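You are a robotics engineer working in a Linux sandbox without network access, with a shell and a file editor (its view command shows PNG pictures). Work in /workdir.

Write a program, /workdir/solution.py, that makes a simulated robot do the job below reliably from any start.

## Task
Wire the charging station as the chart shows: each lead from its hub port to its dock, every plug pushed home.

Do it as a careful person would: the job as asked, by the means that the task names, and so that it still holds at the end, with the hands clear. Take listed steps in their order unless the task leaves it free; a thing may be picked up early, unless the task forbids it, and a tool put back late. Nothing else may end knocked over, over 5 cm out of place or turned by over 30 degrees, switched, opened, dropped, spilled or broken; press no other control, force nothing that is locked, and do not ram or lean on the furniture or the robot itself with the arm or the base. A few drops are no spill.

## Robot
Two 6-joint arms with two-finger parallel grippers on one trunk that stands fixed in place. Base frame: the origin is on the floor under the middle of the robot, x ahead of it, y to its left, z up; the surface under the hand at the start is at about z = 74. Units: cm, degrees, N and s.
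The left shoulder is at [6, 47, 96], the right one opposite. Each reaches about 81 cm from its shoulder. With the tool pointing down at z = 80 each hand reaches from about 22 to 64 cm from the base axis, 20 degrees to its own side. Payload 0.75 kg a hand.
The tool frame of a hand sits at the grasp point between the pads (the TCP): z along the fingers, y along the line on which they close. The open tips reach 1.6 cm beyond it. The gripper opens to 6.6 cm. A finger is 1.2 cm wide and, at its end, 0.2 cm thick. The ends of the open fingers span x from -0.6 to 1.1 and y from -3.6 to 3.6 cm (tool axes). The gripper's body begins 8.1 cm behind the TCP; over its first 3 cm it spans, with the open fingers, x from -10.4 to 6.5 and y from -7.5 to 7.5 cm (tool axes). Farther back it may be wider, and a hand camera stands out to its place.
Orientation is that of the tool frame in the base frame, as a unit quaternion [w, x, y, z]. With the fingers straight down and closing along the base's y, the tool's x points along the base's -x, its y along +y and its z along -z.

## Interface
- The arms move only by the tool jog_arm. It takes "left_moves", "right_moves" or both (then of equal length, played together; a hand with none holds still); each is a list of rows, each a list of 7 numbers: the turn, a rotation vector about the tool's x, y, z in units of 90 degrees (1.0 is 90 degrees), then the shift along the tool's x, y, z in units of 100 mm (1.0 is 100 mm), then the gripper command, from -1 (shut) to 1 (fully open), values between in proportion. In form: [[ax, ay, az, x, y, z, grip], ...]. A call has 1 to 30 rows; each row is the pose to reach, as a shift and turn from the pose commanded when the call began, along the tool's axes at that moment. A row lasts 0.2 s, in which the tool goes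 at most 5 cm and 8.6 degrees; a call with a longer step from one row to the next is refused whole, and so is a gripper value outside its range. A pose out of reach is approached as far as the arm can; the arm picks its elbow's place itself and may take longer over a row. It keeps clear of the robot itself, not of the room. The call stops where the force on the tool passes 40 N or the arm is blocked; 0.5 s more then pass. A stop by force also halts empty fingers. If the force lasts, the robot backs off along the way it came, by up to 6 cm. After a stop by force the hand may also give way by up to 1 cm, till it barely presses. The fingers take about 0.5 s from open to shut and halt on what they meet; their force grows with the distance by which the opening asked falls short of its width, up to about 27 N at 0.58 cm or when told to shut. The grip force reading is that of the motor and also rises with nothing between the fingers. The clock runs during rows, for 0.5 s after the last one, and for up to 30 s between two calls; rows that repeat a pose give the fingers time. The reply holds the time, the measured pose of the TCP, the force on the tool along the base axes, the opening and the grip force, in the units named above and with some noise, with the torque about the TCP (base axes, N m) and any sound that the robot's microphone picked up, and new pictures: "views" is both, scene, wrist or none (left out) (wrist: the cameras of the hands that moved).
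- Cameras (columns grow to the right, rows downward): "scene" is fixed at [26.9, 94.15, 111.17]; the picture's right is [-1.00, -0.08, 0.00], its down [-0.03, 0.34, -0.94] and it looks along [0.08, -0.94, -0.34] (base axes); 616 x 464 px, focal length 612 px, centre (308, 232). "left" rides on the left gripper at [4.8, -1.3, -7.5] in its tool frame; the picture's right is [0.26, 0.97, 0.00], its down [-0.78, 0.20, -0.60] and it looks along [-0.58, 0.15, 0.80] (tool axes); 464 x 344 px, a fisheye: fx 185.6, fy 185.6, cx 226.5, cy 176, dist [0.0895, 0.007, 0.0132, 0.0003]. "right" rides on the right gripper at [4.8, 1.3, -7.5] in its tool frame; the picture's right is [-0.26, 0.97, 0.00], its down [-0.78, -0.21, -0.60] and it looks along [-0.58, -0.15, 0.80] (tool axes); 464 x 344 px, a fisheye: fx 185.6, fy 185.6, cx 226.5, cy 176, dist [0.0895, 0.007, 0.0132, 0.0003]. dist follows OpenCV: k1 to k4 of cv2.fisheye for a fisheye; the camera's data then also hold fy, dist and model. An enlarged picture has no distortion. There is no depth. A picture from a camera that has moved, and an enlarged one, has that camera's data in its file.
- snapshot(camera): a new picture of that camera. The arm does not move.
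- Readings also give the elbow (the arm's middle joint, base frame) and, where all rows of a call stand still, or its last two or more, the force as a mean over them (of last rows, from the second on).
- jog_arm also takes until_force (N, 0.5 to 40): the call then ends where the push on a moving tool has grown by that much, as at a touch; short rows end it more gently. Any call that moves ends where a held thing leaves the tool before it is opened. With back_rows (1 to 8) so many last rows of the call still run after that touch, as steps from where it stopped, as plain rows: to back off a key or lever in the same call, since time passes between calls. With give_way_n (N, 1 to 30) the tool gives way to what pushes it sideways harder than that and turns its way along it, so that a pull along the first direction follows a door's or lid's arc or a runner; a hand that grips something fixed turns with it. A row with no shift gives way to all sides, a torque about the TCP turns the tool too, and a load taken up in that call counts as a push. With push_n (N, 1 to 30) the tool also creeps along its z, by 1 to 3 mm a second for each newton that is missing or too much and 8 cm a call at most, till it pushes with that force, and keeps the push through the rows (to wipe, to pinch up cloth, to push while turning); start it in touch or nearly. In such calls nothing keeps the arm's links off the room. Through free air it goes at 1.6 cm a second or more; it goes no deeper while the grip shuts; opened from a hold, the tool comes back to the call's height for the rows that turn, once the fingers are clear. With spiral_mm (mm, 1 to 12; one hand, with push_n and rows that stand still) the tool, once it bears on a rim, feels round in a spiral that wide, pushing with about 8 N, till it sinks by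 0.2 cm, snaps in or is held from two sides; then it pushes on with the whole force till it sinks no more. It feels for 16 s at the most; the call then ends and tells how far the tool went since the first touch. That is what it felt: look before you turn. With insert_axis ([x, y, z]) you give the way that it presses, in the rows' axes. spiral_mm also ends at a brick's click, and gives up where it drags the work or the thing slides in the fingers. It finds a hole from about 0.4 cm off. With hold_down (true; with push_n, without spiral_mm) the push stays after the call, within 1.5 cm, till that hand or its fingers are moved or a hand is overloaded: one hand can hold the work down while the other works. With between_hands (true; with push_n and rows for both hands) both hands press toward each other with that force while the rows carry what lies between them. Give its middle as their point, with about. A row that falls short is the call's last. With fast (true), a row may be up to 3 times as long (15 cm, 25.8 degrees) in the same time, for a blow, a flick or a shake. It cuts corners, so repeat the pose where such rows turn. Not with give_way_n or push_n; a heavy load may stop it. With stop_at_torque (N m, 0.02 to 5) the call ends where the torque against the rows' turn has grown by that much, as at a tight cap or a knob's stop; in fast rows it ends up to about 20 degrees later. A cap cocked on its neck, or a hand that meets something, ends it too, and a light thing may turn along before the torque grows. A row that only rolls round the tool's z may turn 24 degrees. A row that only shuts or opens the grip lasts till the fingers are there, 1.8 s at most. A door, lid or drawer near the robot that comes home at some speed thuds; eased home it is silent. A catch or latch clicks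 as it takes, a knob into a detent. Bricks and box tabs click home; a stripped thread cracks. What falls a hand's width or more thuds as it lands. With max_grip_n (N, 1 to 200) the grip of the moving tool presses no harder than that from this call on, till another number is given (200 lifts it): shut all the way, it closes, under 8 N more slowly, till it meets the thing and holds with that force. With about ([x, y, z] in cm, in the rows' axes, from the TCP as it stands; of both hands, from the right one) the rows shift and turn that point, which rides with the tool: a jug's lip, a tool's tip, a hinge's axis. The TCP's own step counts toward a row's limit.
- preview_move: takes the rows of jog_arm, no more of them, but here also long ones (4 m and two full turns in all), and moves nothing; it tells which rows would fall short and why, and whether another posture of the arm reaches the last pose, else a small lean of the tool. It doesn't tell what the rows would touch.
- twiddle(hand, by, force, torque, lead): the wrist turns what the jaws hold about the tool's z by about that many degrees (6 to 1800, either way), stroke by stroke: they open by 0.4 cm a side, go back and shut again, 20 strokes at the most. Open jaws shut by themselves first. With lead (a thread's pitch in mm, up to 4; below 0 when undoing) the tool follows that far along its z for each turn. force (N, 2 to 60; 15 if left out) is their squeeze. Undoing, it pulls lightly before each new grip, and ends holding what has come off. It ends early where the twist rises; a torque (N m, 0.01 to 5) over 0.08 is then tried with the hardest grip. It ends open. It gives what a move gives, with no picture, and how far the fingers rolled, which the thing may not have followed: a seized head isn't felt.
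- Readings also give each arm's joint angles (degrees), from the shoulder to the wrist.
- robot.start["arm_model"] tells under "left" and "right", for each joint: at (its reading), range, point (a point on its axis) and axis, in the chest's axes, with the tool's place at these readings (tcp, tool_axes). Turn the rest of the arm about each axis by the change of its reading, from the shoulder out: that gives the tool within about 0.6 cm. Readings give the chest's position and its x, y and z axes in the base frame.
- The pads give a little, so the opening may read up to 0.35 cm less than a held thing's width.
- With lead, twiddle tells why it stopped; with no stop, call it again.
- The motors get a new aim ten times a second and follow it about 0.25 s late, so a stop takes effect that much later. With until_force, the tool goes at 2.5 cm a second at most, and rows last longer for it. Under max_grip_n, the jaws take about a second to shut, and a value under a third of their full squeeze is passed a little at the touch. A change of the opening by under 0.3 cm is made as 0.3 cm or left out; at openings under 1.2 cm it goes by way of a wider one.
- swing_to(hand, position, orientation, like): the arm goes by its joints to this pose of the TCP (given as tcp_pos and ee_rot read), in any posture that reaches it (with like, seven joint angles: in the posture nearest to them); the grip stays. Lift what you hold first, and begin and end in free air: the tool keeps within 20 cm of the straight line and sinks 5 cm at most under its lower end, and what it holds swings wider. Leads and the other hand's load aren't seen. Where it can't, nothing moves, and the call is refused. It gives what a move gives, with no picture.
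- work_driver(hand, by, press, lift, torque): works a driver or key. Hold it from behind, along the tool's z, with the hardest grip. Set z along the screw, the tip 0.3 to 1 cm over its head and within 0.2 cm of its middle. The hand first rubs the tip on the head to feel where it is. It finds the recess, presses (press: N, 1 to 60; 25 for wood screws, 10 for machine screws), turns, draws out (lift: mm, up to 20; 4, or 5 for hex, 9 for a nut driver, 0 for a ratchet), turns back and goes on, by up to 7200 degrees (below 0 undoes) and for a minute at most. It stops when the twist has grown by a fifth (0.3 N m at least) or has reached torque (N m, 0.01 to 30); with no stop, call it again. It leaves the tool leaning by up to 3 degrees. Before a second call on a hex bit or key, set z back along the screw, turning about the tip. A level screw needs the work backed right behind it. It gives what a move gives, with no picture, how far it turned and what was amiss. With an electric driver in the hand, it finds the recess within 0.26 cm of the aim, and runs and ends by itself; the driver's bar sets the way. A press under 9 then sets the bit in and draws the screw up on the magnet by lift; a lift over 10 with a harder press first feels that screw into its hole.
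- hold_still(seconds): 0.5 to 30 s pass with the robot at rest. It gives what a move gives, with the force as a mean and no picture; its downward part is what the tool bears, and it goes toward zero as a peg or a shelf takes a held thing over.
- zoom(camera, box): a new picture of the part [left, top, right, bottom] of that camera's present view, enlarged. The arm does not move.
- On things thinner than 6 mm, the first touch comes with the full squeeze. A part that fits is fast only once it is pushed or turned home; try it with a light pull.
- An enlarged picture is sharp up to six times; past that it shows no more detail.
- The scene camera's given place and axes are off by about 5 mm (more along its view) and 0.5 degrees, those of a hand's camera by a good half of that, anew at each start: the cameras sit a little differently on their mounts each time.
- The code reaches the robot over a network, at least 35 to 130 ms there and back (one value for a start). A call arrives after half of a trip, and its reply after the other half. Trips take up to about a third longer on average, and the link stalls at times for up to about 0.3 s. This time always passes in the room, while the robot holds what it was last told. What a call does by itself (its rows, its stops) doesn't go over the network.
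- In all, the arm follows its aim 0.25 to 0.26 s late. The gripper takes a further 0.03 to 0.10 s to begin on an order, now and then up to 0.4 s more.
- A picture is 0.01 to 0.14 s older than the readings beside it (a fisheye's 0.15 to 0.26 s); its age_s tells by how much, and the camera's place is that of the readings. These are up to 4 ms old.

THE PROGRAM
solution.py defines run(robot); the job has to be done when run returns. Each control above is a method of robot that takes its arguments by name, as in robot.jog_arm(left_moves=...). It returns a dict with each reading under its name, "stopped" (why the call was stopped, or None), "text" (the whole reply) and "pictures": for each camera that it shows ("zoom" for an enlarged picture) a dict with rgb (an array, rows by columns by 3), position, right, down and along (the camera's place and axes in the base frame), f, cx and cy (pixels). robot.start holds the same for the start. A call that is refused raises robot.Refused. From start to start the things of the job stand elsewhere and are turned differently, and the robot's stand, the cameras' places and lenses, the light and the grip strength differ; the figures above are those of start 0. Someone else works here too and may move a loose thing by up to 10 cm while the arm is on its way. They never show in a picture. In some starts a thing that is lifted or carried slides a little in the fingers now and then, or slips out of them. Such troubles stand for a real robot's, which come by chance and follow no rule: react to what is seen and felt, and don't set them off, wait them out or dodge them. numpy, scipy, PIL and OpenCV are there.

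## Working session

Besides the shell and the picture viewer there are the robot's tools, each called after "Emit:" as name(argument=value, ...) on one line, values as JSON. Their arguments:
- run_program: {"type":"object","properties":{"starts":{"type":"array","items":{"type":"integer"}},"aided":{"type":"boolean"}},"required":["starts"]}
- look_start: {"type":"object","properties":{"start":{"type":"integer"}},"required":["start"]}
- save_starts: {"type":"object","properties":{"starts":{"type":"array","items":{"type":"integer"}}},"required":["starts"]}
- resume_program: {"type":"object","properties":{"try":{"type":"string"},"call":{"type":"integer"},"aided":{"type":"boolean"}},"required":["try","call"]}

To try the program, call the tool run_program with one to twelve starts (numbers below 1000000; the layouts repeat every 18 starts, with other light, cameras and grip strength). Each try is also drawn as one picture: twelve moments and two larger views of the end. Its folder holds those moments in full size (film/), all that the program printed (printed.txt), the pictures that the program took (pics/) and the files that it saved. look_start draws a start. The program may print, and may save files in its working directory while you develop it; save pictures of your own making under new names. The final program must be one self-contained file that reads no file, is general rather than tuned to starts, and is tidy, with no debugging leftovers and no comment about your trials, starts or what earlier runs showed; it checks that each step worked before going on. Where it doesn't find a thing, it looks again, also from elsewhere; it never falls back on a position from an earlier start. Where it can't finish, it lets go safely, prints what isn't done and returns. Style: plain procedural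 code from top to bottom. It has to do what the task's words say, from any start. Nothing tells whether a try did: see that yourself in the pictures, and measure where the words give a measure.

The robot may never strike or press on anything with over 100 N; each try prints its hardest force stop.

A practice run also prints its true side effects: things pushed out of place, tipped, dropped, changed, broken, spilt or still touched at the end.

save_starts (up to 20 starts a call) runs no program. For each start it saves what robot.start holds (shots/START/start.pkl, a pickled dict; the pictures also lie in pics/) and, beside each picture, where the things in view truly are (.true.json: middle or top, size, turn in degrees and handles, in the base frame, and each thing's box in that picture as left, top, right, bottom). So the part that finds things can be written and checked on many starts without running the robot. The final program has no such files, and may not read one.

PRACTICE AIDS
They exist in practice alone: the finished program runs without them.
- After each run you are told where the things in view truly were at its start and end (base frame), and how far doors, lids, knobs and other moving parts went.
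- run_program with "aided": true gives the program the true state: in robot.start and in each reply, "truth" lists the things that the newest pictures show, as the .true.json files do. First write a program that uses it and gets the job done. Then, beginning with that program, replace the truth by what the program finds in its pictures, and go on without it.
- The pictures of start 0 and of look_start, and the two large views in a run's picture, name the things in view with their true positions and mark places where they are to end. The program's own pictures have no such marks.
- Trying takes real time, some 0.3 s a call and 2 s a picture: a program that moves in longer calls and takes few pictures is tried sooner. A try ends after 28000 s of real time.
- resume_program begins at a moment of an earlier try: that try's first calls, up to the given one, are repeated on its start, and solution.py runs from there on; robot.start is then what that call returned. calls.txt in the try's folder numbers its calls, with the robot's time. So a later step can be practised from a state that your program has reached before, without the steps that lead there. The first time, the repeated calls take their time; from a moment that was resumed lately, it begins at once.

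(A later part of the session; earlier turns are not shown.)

View /workdir/v/wr.png

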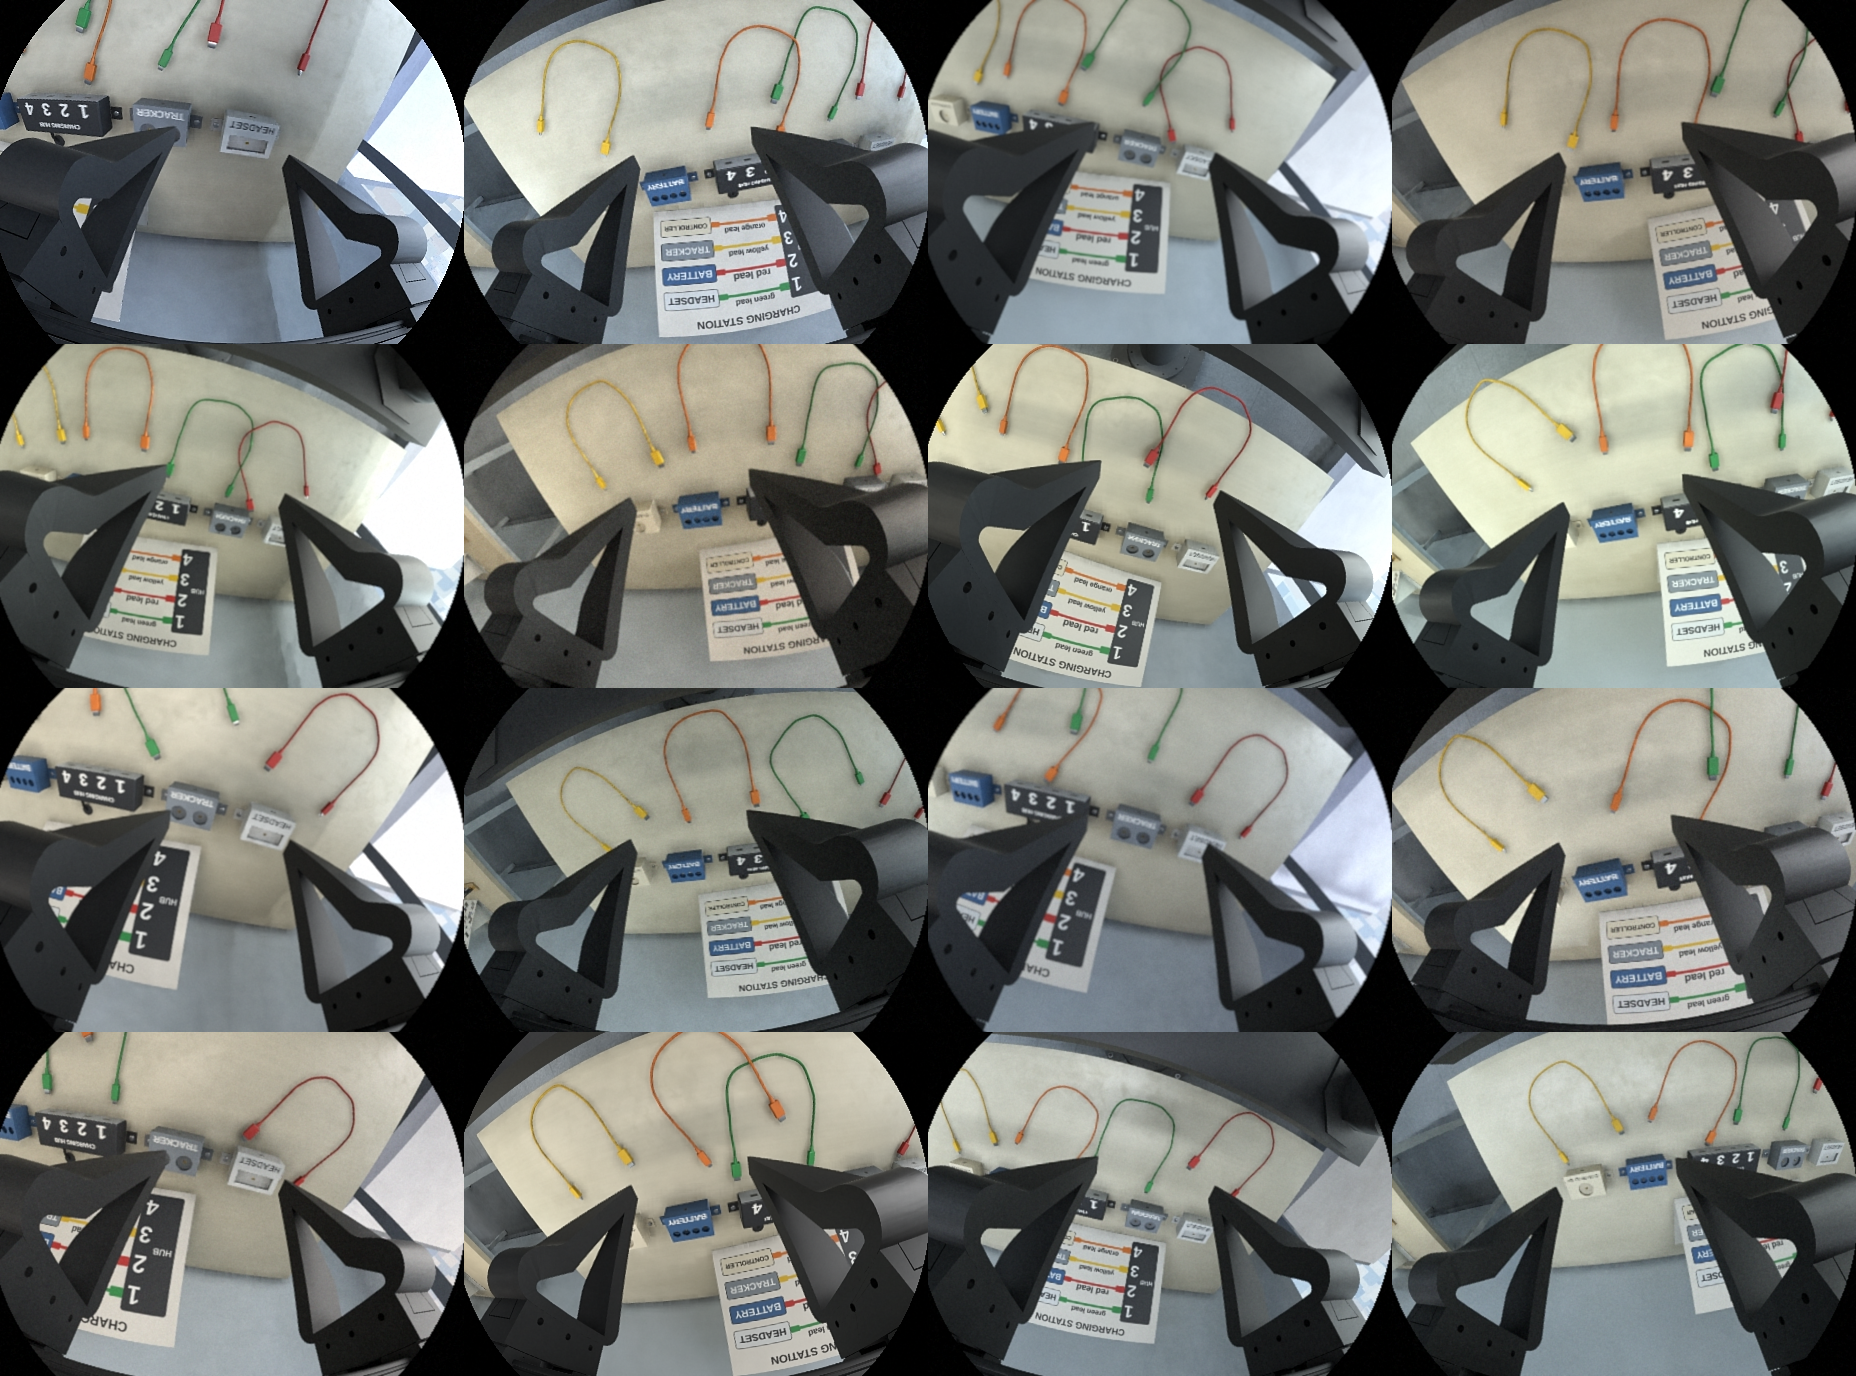

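```bash
cd /workdir; cat > lib0.py <<'EOF'
import numpy as np, cv2, pickle
from scipy.spatial.transform import Rotation as Rot

def quat_R(q):
    return Rot.from_quat([q[1], q[2], q[3], q[0]]).as_matrix()
def R_quat(R):
    q = Rot.from_matrix(R).as_quat(); return [q[3], q[0], q[1], q[2]]
DOWN = np.array([[-1., 0, 0], [0, 1, 0], [0, 0, -1]])
def tool_R(yaw=0, pitch=0, roll=0):
    # pitch>0: fingers point forward
    return (Rot.from_euler('z', yaw, degrees=True) * Rot.from_euler('y', -pitch, degrees=True) * Rot.from_euler('x', roll, degrees=True)).as_matrix() @ DOWN

class Arm:
    def __init__(s, robot, side):
        s.robot = robot; s.side = side
        s.last = robot.start
        s.p = np.array(robot.start[side + '_tcp_pos']); s.R = quat_R(robot.start[side + '_ee_rot']); s.g = 1.0
    def rows(s, p, R, g, step=4.0, astep=7.5, hold=0):
        d = s.R.T @ (np.array(p) - s.p); rv = Rot.from_matrix(s.R.T @ R).as_rotvec(degrees=True)
        n = int(max(1, np.ceil(np.linalg.norm(d) / step), np.ceil(np.linalg.norm(rv) / astep)))
        return [list(rv * min(1,k / n) / 90) + list(d * min(1,k / n) / 10) + [g] for k in range(1, n + 1 + hold)]
    def go(s, p=None, R=None, g=None, step=4.0, astep=7.5, hold=0, **kw):
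        p = s.p if p is None else np.array(p, float); R = s.R if R is None else R; g = s.g if g is None else g
        r = s.robot.jog_arm(**{s.side + '_moves': s.rows(p, R, g, step, astep, hold)}, **kw)
        s.p, s.R, s.g, s.last = p, R, g, r
        return r
    def pos(s): return np.array(s.last[s.side + '_tcp_pos'])
    def rot(s): return quat_R(s.last[s.side + '_ee_rot'])
    def show(s, tag=''):
        r = s.last; h = s.side
        print(tag, 't', r['t'], 'cmd', s.p.round(2), 'err', (s.pos() - s.p).round(2), 'rerr', Rot.from_matrix(s.rot() @ s.R.T).as_rotvec(degrees=True).round(1), 'F', r[h + '_contact_force'], 'M', r[h+'_moment'], 'gap', r[h + '_finger_gap'], r[h + '_gripper_force'], r['stopped'])
EOF
cat lib0.py > solution.py; cat >> solution.py <<'EOF'

def run(robot):
    print({k:v for k,v in robot.start.items() if k=='truth'})
    L = Arm(robot, 'left'); Rr = Arm(robot, 'right')
    log = []
    r = Rr.go([35,-30,100], tool_R(), hold=2); Rr.show()
    print(r['text'])
    for y in (34, 19, 2):
        r = L.go([44, y, 84], tool_R(), hold=2, views='wrist'); L.show()
        log.append(r)
        z = robot.zoom(camera='left', box=[150, 90, 330, 230]); log.append(z)
        print({k:v for k,v in z['pictures']['zoom'].items() if k!='rgb'}, z['pictures']['zoom']['rgb'].shape)
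    print(z['text'])
    r = L.go([46, 2, 79], tool_R(), hold=2, views='wrist'); L.show(); log.append(r)
    z = robot.zoom(camera='left', box=[150, 90, 330, 230]); log.append(z)
    r = L.go([46, 2, 79], tool_R(0,30), hold=2, views='both'); L.show(); log.append(r)
    z = robot.zoom(camera='left', box=[150, 40, 330, 180]); log.append(z)
    for y in (-13, -27):
        r = Rr.go([42, y, 82], tool_R(), hold=2, views='wrist'); Rr.show()
        log.append(r)
        z = robot.zoom(camera='right', box=[130, 90, 310, 230]); log.append(z)
    pickle.dump(log, open('log.pkl', 'wb'))
EOF
```

```text
(no output)
```

Emit:
run_program(starts=[0], aided=true)

```text
start 0: the program ran to its end; ended at 16 s after 15 calls; force stops 0; side effects: none; picture: runs/002_start0/film.png
truly, at the start (base frame, cm): green lead middle [28.8, 21.4, 74.2]; green wide plug middle [36.9, 10.1, 74.5], turned -112.0 degrees; green slim plug middle [42.4, 24.0, 74.5], turned -112.0 degrees; red lead middle [26.5, 39.2, 74.2]; red wide plug middle [37.7, 31.0, 74.5], turned -94.0 degrees; red barrel plug middle [38.7, 46.0, 74.6], turned -94.0 degrees; yellow lead middle [27.6, -24.5, 74.2]; yellow wide plug middle [41.5, -25.1, 74.5], turned -125.0 degrees; yellow barrel plug middle [32.9, -37.4, 74.6], turned -125.0 degrees; orange lead middle [31.8, 7.6, 74.3]; orange wide plug middle [45.4, 10.8, 74.5], turned -110.0 degrees; orange slim plug middle [40.3, -3.3, 74.5], turned -110.0 degrees; wiring chart middle [73.1, -0.9, 87.3], turned -96.0 degrees
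truly, at the end (base frame, cm): green lead middle [28.8, 21.4, 74.2]; green wide plug middle [36.9, 10.1, 74.5], turned -112.0 degrees; green slim plug middle [42.4, 24.0, 74.5], turned -112.0 degrees; red lead middle [26.5, 39.2, 74.2]; red wide plug middle [37.7, 31.0, 74.5], turned -94.0 degrees; red barrel plug middle [38.7, 46.0, 74.6], turned -94.0 degrees; yellow lead middle [27.6, -24.5, 74.2]; yellow wide plug middle [41.5, -25.1, 74.5], turned -125.0 degrees; yellow barrel plug middle [32.9, -37.4, 74.6], turned -125.0 degrees; orange lead middle [31.8, 7.6, 74.3]; orange wide plug middle [45.4, 10.8, 74.5], turned -110.0 degrees; orange slim plug middle [40.3, -3.3, 74.5], turned -110.0 degrees; wiring chart middle [73.1, -0.9, 87.3], turned -96.0 degrees
s: [45.22, 33.04, 98.81]
left_ee_rot: [-0.007, 0.001, 1.0, 0.003]
left_contact_force: [0.3, 0.2, -0.6]
left_mean force: [-0.59, 0.13, -0.02]
left_moment: [0.01, 0.04, -0.01]
left_finger_gap: 6.6
left_gripper_force: 0.0
left_joint angles: [19.6, 12.7, 0.0, 87.3, -0.1, 80.9, 19.5]
left_elbow: [17.71, 42.79, 123.99]
right_tcp_pos: [35.1, -30.06, 99.82]
right_ee_rot: [-0.005, 0.002, 1.0, 0.003]
right_contact_force: [2.6, 1.6, 0.5]
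right_mean force: [2.47, 1.03, 0.86]
right_moment: [-0.05, 0.05, 0.01]
right_finger_gap: 6.6
right_gripper_force: 0.0
right_joint angles: [29.9, -2.7, 0.0, 105.1, 0.6, 78.0, 29.9]
right_elbow: [9.89, -44.71, 126.19]
right joints allow a turn about the tool's z of: [140.0, -200.0]
chest position: [-0.01, 0.0, 96.01]
chest axes: [[1.0, 0.0, 0.0], [0.0, 1.0, 0.0], [0.0, 0.0, 1.0]]
 t 4.0 cmd [44. 34. 84.] err [ 0.31 -0.3   0.3 ] rerr [-0.1 -0.3 -0.2] F [0.6, 0.2, 0.7] M [0.04, 0.05, -0.01] gap 6.6 0.0 None
{'position': array([39.33, 32.47, 91.81]), 'right': array([-0.2512,  0.968 , -0.0028]), 'down': array([0.7717, 0.2021, 0.603 ]), 'along': array([ 0.5842,  0.1493, -0.7978]), 'f': 424.2, 'cx': 192.8, 'cy': 276.2, 'age_s': 0.251} (464, 464, 3)
 t 6.0 cmd [44. 19. 84.] err [-0.03  0.01  0.07] rerr [ 0.1 -0.5 -0.1] F [-2.1, 2.1, 0.4] M [-0.04, -0.02, 0.01] gap 6.6 0.0 None
{'position': array([39.05, 17.74, 91.56]), 'right': array([-2.543e-01,  9.671e-01,  2.000e-04]), 'down': array([0.7721, 0.2029, 0.6023]), 'along': array([ 0.5824,  0.1533, -0.7983]), 'f': 424.2, 'cx': 192.8, 'cy': 276.2, 'age_s': 0.255} (464, 464, 3)
 t 8.2 cmd [44.  2. 84.] err [ 0.06 -0.03 -0.07] rerr [ 0.3 -0.3 -0.2] F [-4.5, 4.7, 0.3] M [-0.06, -0.04, 0.02] gap 6.6 0.1 None
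{'position': array([39.16,  0.67, 91.43]), 'right': array([-0.2521,  0.9677,  0.0057]), 'down': array([0.7728, 0.1978, 0.603 ]), 'along': array([ 0.5824,  0.1564, -0.7977]), 'f': 424.2, 'cx': 192.8, 'cy': 276.2, 'age_s': 0.25} (464, 464, 3)
2.29 times; it has an f, cx and cy of its own
 t 9.7 cmd [46.  2. 79.] err [0.29 0.06 0.56] rerr [ 0.  -0.7  0.2] F [-4.6, 4.6, 1.2] M [-0.06, 0.01, -0.03] gap 6.6 0.1 None
 t 11.7 cmd [46.  2. 79.] err [ 0.05  0.48 -1.6 ] rerr [ 1.7  0.6 -0. ] F [2.3, -4.0, -1.4] M [0.06, 0.04, 0.05] gap 6.6 0.1 None
 t 14.3 cmd [ 42. -13.  82.] err [ 0.   -0.29  0.23] rerr [0.2 0.5 0. ] F [-2.3, -2.3, 0.1] M [-0.04, 0.05, 0.0] gap 6.6 0.1 None
 t 16.2 cmd [ 42. -27.  82.] err [-0.01  0.12 -0.28] rerr [ 0.1  0.9 -0.1] F [2.6, 1.4, -1.5] M [-0.05, 0.05, 0.01] gap 6.6 0.0 None
```

```bash
cd /workdir; ls runs/002_start0 runs/002_start0/*/; cat runs/002_start0/calls.txt; head -c 600 runs/002_start0/printed.txt; cat > mont.py <<'EOF'
import cv2, numpy as np, sys, glob
def mont(files, out, cols=3, w=None, rot=False):
    ims=[cv2.imread(f) if isinstance(f,str) else f for f in files]
    if rot: ims=[i[::-1,::-1].copy() for i in ims]
    if w: ims=[cv2.resize(i,(w,int(i.shape[0]*w/i.shape[1])),interpolation=cv2.INTER_AREA if w<i.shape[1] else cv2.INTER_CUBIC) for i in ims]
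    H=max(i.shape[0] for i in ims); W=max(i.shape[1] for i in ims)
    rows=-(-len(ims)//cols); M=np.zeros((rows*H,cols*W,3),np.uint8)
    for k,i in enumerate(ims):
        M[k//cols*H:k//cols*H+i.shape[0],k%cols*W:k%cols*W+i.shape[1]]=i
        if isinstance(files[k],str): cv2.putText(M,files[k].split('/')[-1][:-4],(k%cols*W+3,k//cols*H+14),0,0.45,(255,0,255),1)
    cv2.imwrite(out,M)
if __name__=='__main__':
    mont(sys.argv[4:], sys.argv[1], int(sys.argv[2]), int(sys.argv[3]) or None)
EOF
python3 mont.py v/a.png 4 0 runs/002_start0/pics/*.png
```

```text
runs/002_start0:
calls.txt
film
film.png
log.pkl
pics
printed.txt
solution.py

runs/002_start0/film/:
00_0s.png
01_0s.png
02_6s.png
03_6s.png
04_6s.png
05_6s.png
06_12s.png
07_12s.png
08_12s.png
09_12s.png
10_16s.png
11_16s.png

runs/002_start0/pics/:
000_left.json
000_left.png
000_right.json
000_right.png
000_scene.json
000_scene.png
002_left.json
002_left.png
003_zoom.json
003_zoom.png
004_left.json
004_left.png
006_zoom.json
006_zoom.png
007_left.json
007_left.png
008_zoom.json
008_zoom.png
009_left.json
009_left.png
010_zoom.json
010_zoom.png
011_left.json
011_left.png
011_scene.json
011_scene.png
012_zoom.json
012_zoom.png
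013_right.json
013_right.png
014_zoom.json
014_zoom.png
015_right.json
015_right.png
016_zoom.json
016_zoom.png
1 2.2 s jog_arm
2 4.0 s jog_arm
3 4.2 s zoom
4 6.0 s jog_arm
5 6.1 s zoom
6 8.2 s jog_arm
7 8.3 s zoom
8 9.7 s jog_arm
9 9.9 s zoom
10 11.7 s jog_arm
11 11.8 s zoom
12 14.3 s jog_arm
13 14.4 s zoom
14 16.2 s jog_arm
15 16.4 s zoom
{'truth': [{'name': 'green lead', 'centre': [28.8, 21.4, 74.2], 'corners': [[22.5, 17.2, 74.2], [34.9, 10.9, 74.5], [40.5, 24.8, 74.5], [26.3, 28.3, 74.2]], 'top_z': 74.5}, {'name': 'green wide plug', 'centre': [36.9, 10.1, 74.5], 'size': [1.7, 1.0, 4.7], 'yaw': -112.0, 'tilt': 90, 'foot_top_z': [74.0, 75.0]}, {'name': 'green slim plug', 'centre': [42.4, 24.0, 74.5], 'size': [1.3, 0.9, 4.4], 'yaw': -112.0, 'tilt': 90, 'foot_top_z': [74.0, 74.9]}, {'name': 'red lead', 'centre': [26.5, 39.2, 74.2], 'corners': [[21.3, 34.2, 74.2], [35.5, 31.2, 74.5], [36.5, 46.1, 74.6], [22.4, 45.2, 74.2]], 'top_
```

View /workdir/v/a.png

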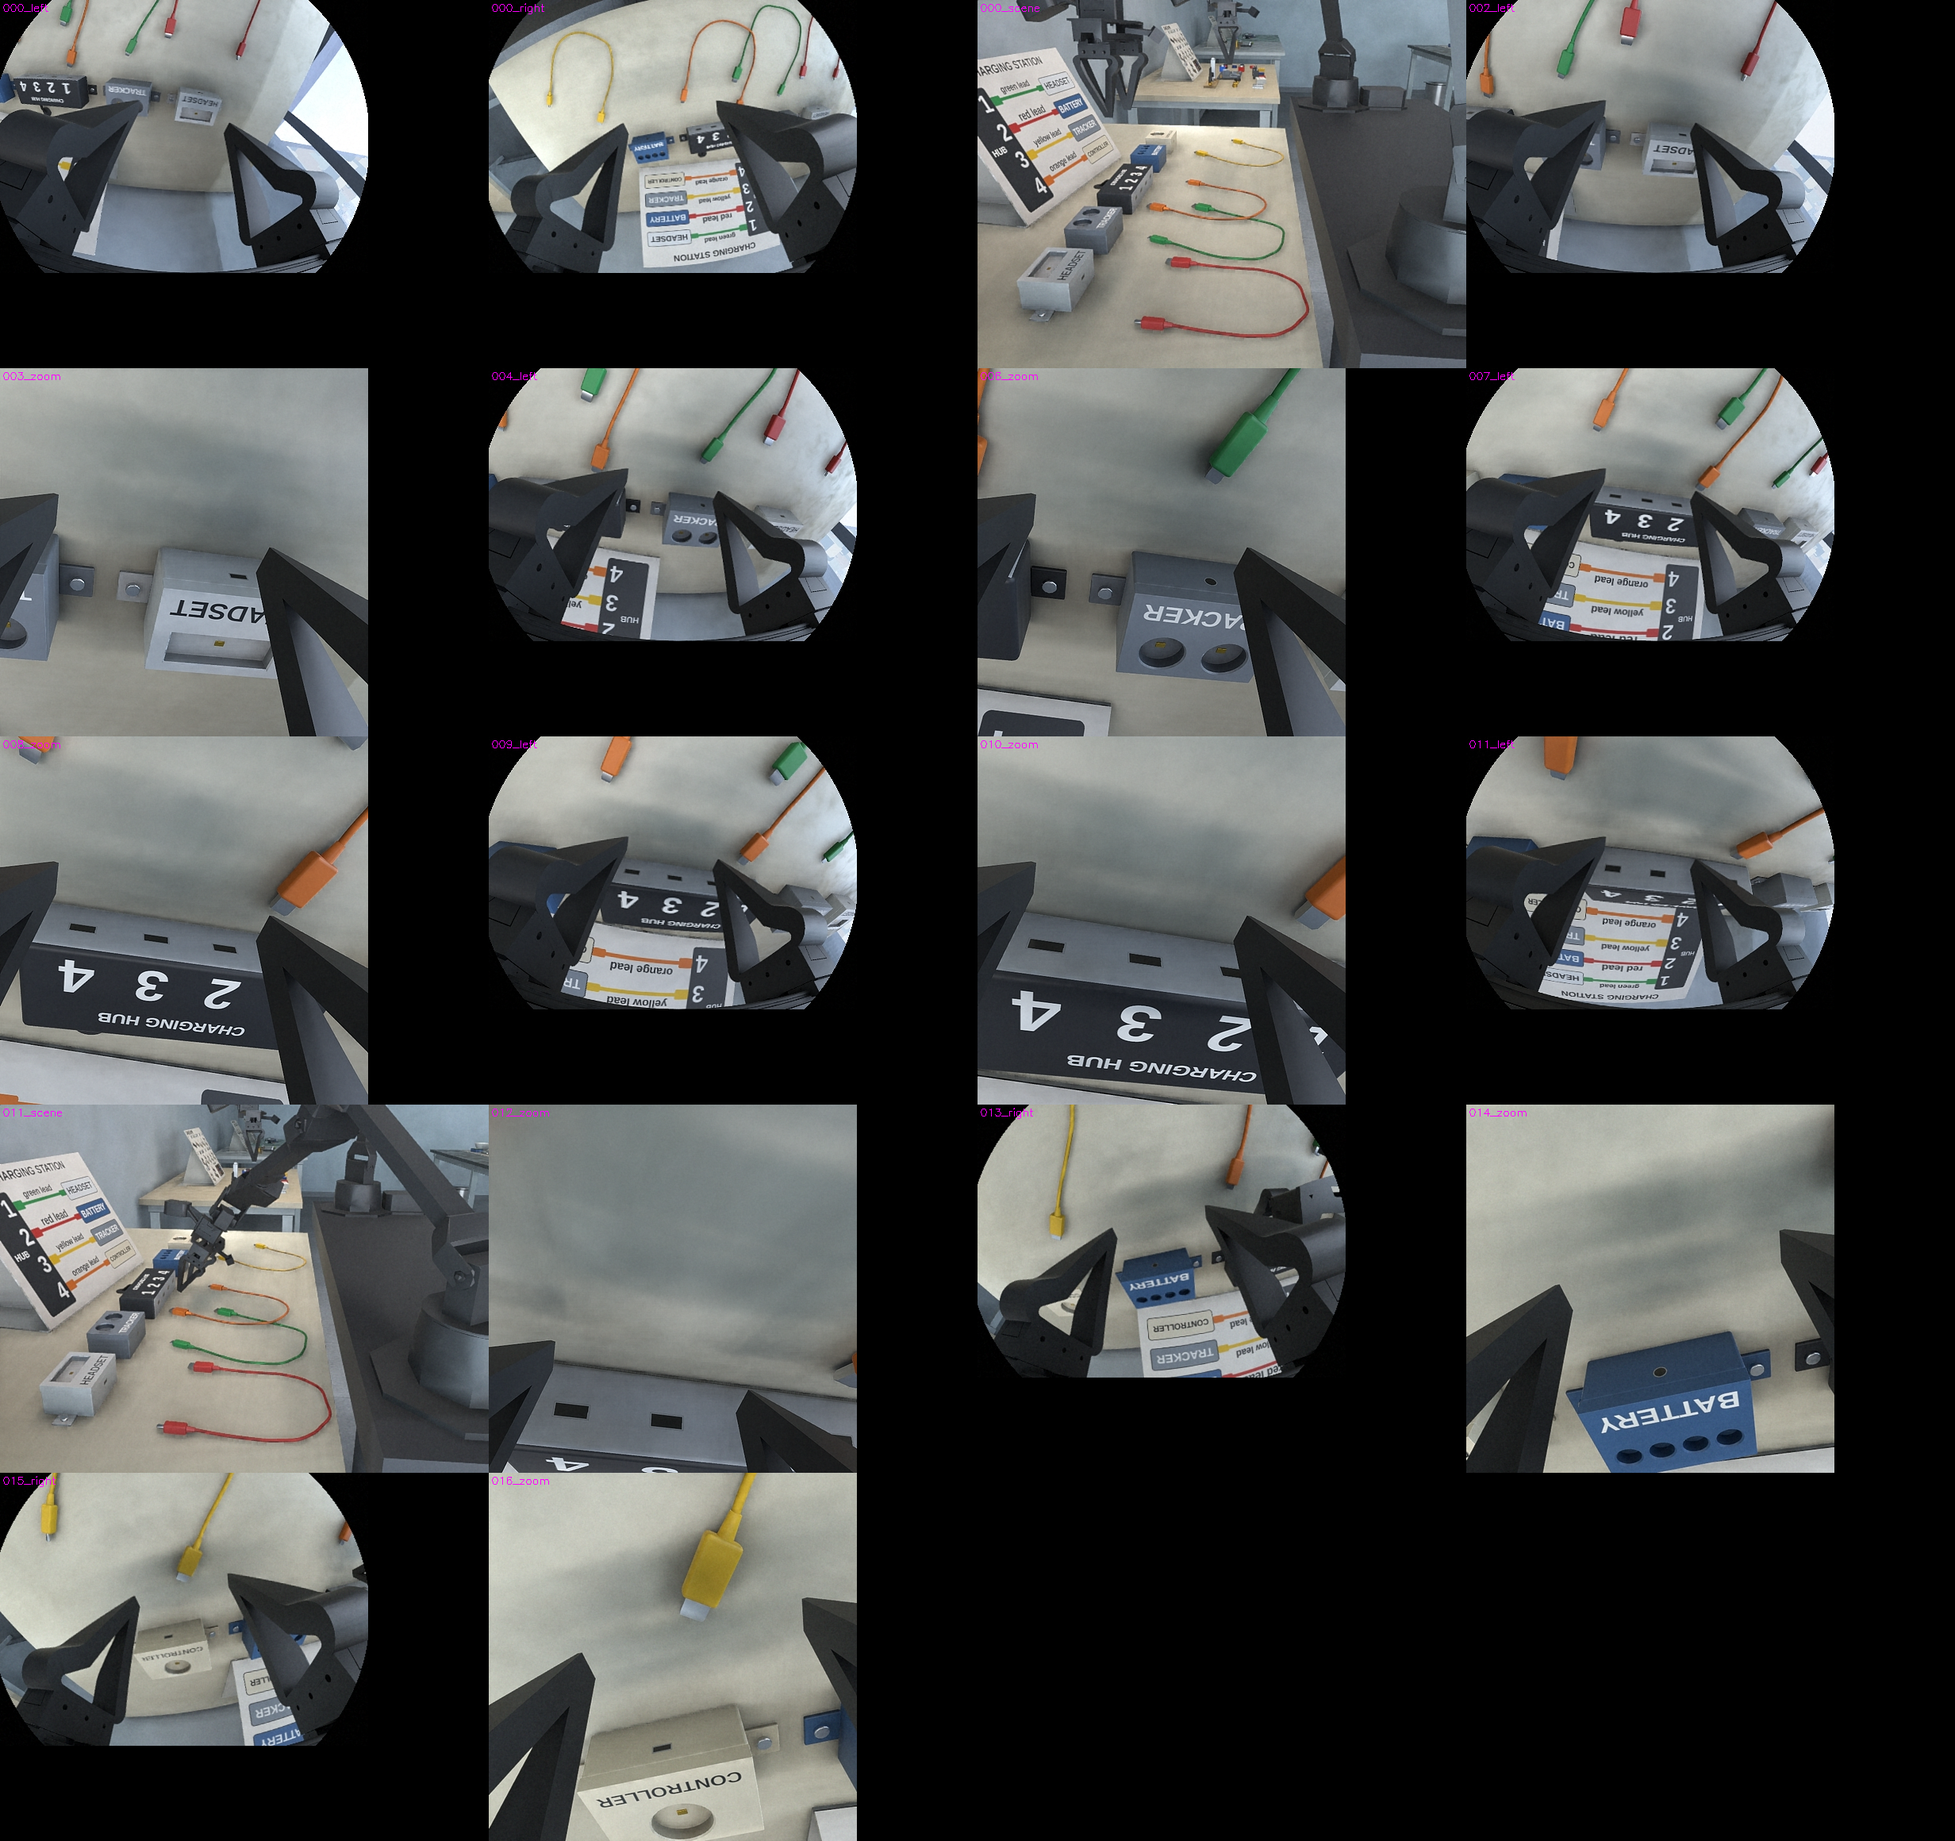

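```bash
cd /workdir; cat >> lib0.py <<'EOF'

def cam_R(pic):
    M = np.column_stack([pic['right'], pic['down'], pic['along']]).astype(float)
    U, _, Vt = np.linalg.svd(M); return U @ Vt
def project_cam(pic, X):
    X = np.asarray(X, float)
    if pic.get('model') == 'fisheye':
        r = np.hypot(X[..., 0], X[..., 1]) + 1e-9; th = np.arctan2(r, X[..., 2]); k = pic['dist']; t2 = th * th
        s = th * (1 + t2 * (k[0] + t2 * (k[1] + t2 * (k[2] + t2 * k[3])))) / r
    else:
        s = 1 / X[..., 2]
    return np.stack([pic['cx'] + pic['f'] * s * X[..., 0], pic['cy'] + pic['f'] * s * X[..., 1]], -1)
def project(pic, P):
    return project_cam(pic, (np.asarray(P, float) - pic['position']) @ cam_R(pic))
def rays_cam(pic, uv):
    uv = np.asarray(uv, float); x = (uv[..., 0] - pic['cx']) / pic['f']; y = (uv[..., 1] - pic['cy']) / pic['f']
    if pic.get('model') == 'fisheye':
        rd = np.hypot(x, y) + 1e-9; k = pic['dist']; T = np.linspace(0, 1.6, 800); t2 = T * T
        th = np.interp(rd, T * (1 + t2 * (k[0] + t2 * (k[1] + t2 * (k[2] + t2 * k[3])))), T)
        return np.stack([np.sin(th) * x / rd, np.sin(th) * y / rd, np.cos(th)], -1)
    d = np.stack([x, y, np.ones_like(x)], -1); return d / np.linalg.norm(d, axis=-1, keepdims=True)
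def rays(pic, uv): return rays_cam(pic, uv) @ cam_R(pic).T
def on_plane(pic, uv, z):
    d = rays(pic, uv); p = np.asarray(pic['position'], float); return p + d * ((z - p[2]) / d[..., 2:3])
def zoom_at(robot, side, P, size, last):
    pic = last['pictures'][side]; u, v = project(pic, P)
    return robot.zoom(camera=side, box=[float(u - size / 2), float(v - size / 2), float(u + size / 2), float(v + size / 2)])
EOF
python3 -c "
from lib0 import *
log=pickle.load(open('runs/002_start0/log.pkl','rb'))
Z=[l['pictures']['zoom'] for l in log if 'zoom' in l['pictures']]
s=464/373.5
for k,(u,v) in [(0,(242,586-374)),(1,(1231-994,591-374)),(2,(84,944-749)),(2,(158,955-749)),(2,(229,965-749)),(3,(1063-994,962-749)),(3,(1164-994,976-749)),(4,(581-497,1435-1123)),(4,(678-497,1445-1123)),(5,(1688-1491,1395-1123)),(6,(673-497,1777-1498))]:
    print(k,on_plane(Z[k],[u*s,v*s],76).round(2),on_plane(Z[k],[u*s,v*s],77).round(2))
"
```

```text
0 [48.95 40.01 76.  ] [48.34 39.53 77.  ]
1 [48.86 25.1  76.  ] [48.23 24.62 77.  ]
2 [49.6  -0.44 76.  ] [48.92 -0.37 77.  ]
2 [49.3   3.56 76.  ] [48.65  3.37 77.  ]
2 [48.97  7.58 76.  ] [48.34  7.14 77.  ]
3 [49.9 -0.5 76. ] [49.13 -0.39 77.  ]
3 [49.54  3.58 76.  ] [48.79  3.32 77.  ]
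4 [50.16  0.27 76.  ] [48.    0.42 77.  ]
4 [49.4   4.23 76.  ] [47.38  3.67 77.  ]
5 [ 50.24 -15.67  76.  ] [ 49.3  -15.41  77.  ]
6 [ 49.91 -30.41  76.  ] [ 48.96 -30.04  77.  ]
```

```bash
cd /workdir; cat lib0.py > solution.py; cat >> solution.py <<'EOF'

def run(robot):
    L = Arm(robot, 'left'); Rr = Arm(robot, 'right')
    log = []
    def Z(arm, P, size):
        z = zoom_at(robot, arm.side, P, size, arm.last); log.append(z); print(z['text'])
    Rr.go([38,-15,95], tool_R(), hold=2, views='none')
    r = Rr.go([45,-15,79.5], tool_R(0,35), hold=2, views='both'); Rr.show(); log.append(r)
    Z(Rr,[50,-15.5,76.3],70)
    Z(Rr,[50,-15.5,76.3],170)
    u,v = project(r['pictures']['scene'], [40,-15,81]); log.append(robot.zoom(camera='scene', box=[u-70,v-70,u+70,v+70]))
    r = Rr.go([45,-30,79.5], tool_R(0,35), hold=2, views='wrist'); Rr.show(); log.append(r)
    Z(Rr,[49.5,-30.2,76.3],70)
    Z(Rr,[49.5,-30.2,76.3],170)
    r = Rr.go([45,0,79.5], tool_R(0,35), hold=2, views='wrist'); Rr.show(); log.append(r)
    Z(Rr,[49.5,0,76.3],70)
    Z(Rr,[49.5,0,76.3],170)
    Rr.go([42,-25,90], tool_R(), views='none')
    r = Rr.go([41.5,-25.1,78], tool_R(-35,0), hold=2, views='wrist'); Rr.show(); log.append(r)
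    Z(Rr,[41.5,-25.1,74.5],110)
    r = Rr.go([32.9,-37.4,78], tool_R(-35,0), hold=2, views='wrist'); Rr.show(); log.append(r)
    Z(Rr,[32.9,-37.4,74.5],110)
    Rr.go([32.9,-37.4,90], tool_R(-35,0), views='none')
    Rr.go([32.9,-37.4,90], tool_R(-125,0), views='none')
    r = Rr.go([32.9,-37.4,78], tool_R(-125,20), hold=2, views='wrist'); Rr.show(); log.append(r)
    Z(Rr,[32.9,-37.4,74.5],110)
    Rr.go([38,-25.1,90], tool_R(-125,0), views='none')
    r = Rr.go([38,-25.1,82], tool_R(-165,0), hold=2, views='wrist'); Rr.show(); log.append(r)
    Z(Rr,[42.5,-25.8,74.5],70)
    r = L.go([42.4,24,90], tool_R(-22,0), views='none')
    r = L.go([42.4,24,78], tool_R(-22,0), hold=2, views='wrist'); L.show(); log.append(r)
    Z(L,[42.4,24,74.5],110)
    r = L.go([36,31,90], tool_R(90,0), views='none')
    r = L.go([35,31,80], tool_R(165,10), hold=2, views='wrist'); L.show(); log.append(r)
    Z(L,[39,31,74.5],70)
    pickle.dump(log, open('log.pkl', 'wb'))
EOF
```

```text
(no output)
```

Emit:
run_program(starts=[0])

```text
start 0: the program ran to its end; ended at 34 s after 29 calls; force stops 0; side effects: none; picture: runs/003_start0/film.png
truly, at the start (base frame, cm): green lead middle [28.8, 21.4, 74.2]; green wide plug middle [36.9, 10.1, 74.5], turned -112.0 degrees; green slim plug middle [42.4, 24.0, 74.5], turned -112.0 degrees; red lead middle [26.5, 39.2, 74.2]; red wide plug middle [37.7, 31.0, 74.5], turned -94.0 degrees; red barrel plug middle [38.7, 46.0, 74.6], turned -94.0 degrees; yellow lead middle [27.6, -24.5, 74.2]; yellow wide plug middle [41.5, -25.1, 74.5], turned -125.0 degrees; yellow barrel plug middle [32.9, -37.4, 74.6], turned -125.0 degrees; orange lead middle [31.8, 7.6, 74.3]; orange wide plug middle [45.4, 10.8, 74.5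], turned -110.0 degrees; orange slim plug middle [40.3, -3.3, 74.5], turned -110.0 degrees; wiring chart middle [73.1, -0.9, 87.3], turned -96.0 degrees
truly, at the end (base frame, cm): green lead middle [28.8, 21.4, 74.2]; green wide plug middle [36.9, 10.1, 74.5], turned -112.0 degrees; green slim plug middle [42.4, 24.0, 74.5], turned -112.0 degrees; red lead middle [26.5, 39.2, 74.2]; red wide plug middle [37.7, 31.0, 74.5], turned -94.0 degrees; red barrel plug middle [38.7, 46.0, 74.6], turned -94.0 degrees; yellow lead middle [27.6, -24.5, 74.2]; yellow wide plug middle [41.5, -25.1, 74.5], turned -125.0 degrees; yellow barrel plug middle [32.9, -37.4, 74.6], turned -125.0 degrees; orange lead middle [31.8, 7.6, 74.3]; orange wide plug middle [45.4, 10.8, 74.5], turned -110.0 degrees; orange slim plug middle [40.3, -3.3, 74.5], turned -110.0 degrees; wiring chart middle [73.1, -0.9, 87.3], turned -96.0 degrees
 t 3.6 cmd [ 45.  -15.   79.5] err [0.21 0.11 0.41] rerr [ 0.8 -0.2 -0.6] F [0.9, 0.6, 1.7] M [-0.07, 0.04, -0.07] gap 6.6 0.1 None
6.37 times; it has an f, cx and cy of its own
2.34 times; it has an f, cx and cy of its own
 t 5.9 cmd [ 45.  -30.   79.5] err [-0.12  0.21 -0.47] rerr [ 0.2  0.6 -0.3] F [2.4, 2.4, -2.8] M [-0.04, -0.08, -0.04] gap 6.6 0.1 None
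6.43 times; it has an f, cx and cy of its own
2.38 times; it has an f, cx and cy of its own
 t 8.8 cmd [45.   0.  79.5] err [-0.02 -0.15  0.2 ] rerr [ 0.2  0.1 -0.3] F [-3.1, -4.0, 0.9] M [0.02, -0.04, 0.08] gap 6.6 0.0 None
6.36 times; it has an f, cx and cy of its own
2.33 times; it has an f, cx and cy of its own
 t 13.1 cmd [ 41.5 -25.1  78. ] err [0.03 0.26 0.41] rerr [ 0.6  0.  -0. ] F [-0.5, -0.3, 0.6] M [-0.03, 0.05, -0.01] gap 6.6 0.1 None
3.86 times; it has an f, cx and cy of its own
 t 15.1 cmd [ 32.9 -37.4  78. ] err [-0.02  0.54 -0.21] rerr [ 0.5  0.7 -0. ] F [2.7, 1.4, -1.3] M [0.0, 0.09, 0.01] gap 6.6 0.0 None
3.90 times; it has an f, cx and cy of its own
 t 21.5 cmd [ 32.9 -37.4  78. ] err [-0.32  0.21  0.11] rerr [ 0.7  0.1 -0.3] F [-1.7, -0.8, 1.4] M [0.03, 0.0, -0.03] gap 6.6 0.2 None
3.73 times; it has an f, cx and cy of its own
 t 24.5 cmd [ 38.  -25.1  82. ] err [0.18 0.22 5.15] rerr [ 0.9 -0.5 23.8] F [0.5, 1.5, 1.8] M [-0.06, 0.05, 0.02] gap 6.6 0.0 None
4.84 times; it has an f, cx and cy of its own
 t 27.6 cmd [42.4 24.  78. ] err [ 0.34 -0.12  0.3 ] rerr [ 0.1 -0.6 -0. ] F [-0.4, -0.3, 0.2] M [0.02, 0.0, 0.0] gap 6.6 0.2 None
3.82 times; it has an f, cx and cy of its own
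 t 33.8 cmd [35. 31. 80.] err [0.44 0.01 2.52] rerr [ -2.2  -2.1 -17.4] F [-0.6, 1.5, 0.6] M [0.04, -0.02, -0.03] gap 6.6 0.1 None
4.76 times; it has an f, cx and cy of its own
```

```bash
cd /workdir; python3 mont.py v/a.png 4 0 runs/003_start0/pics/*zoom.png
```

```text
(no output)
```

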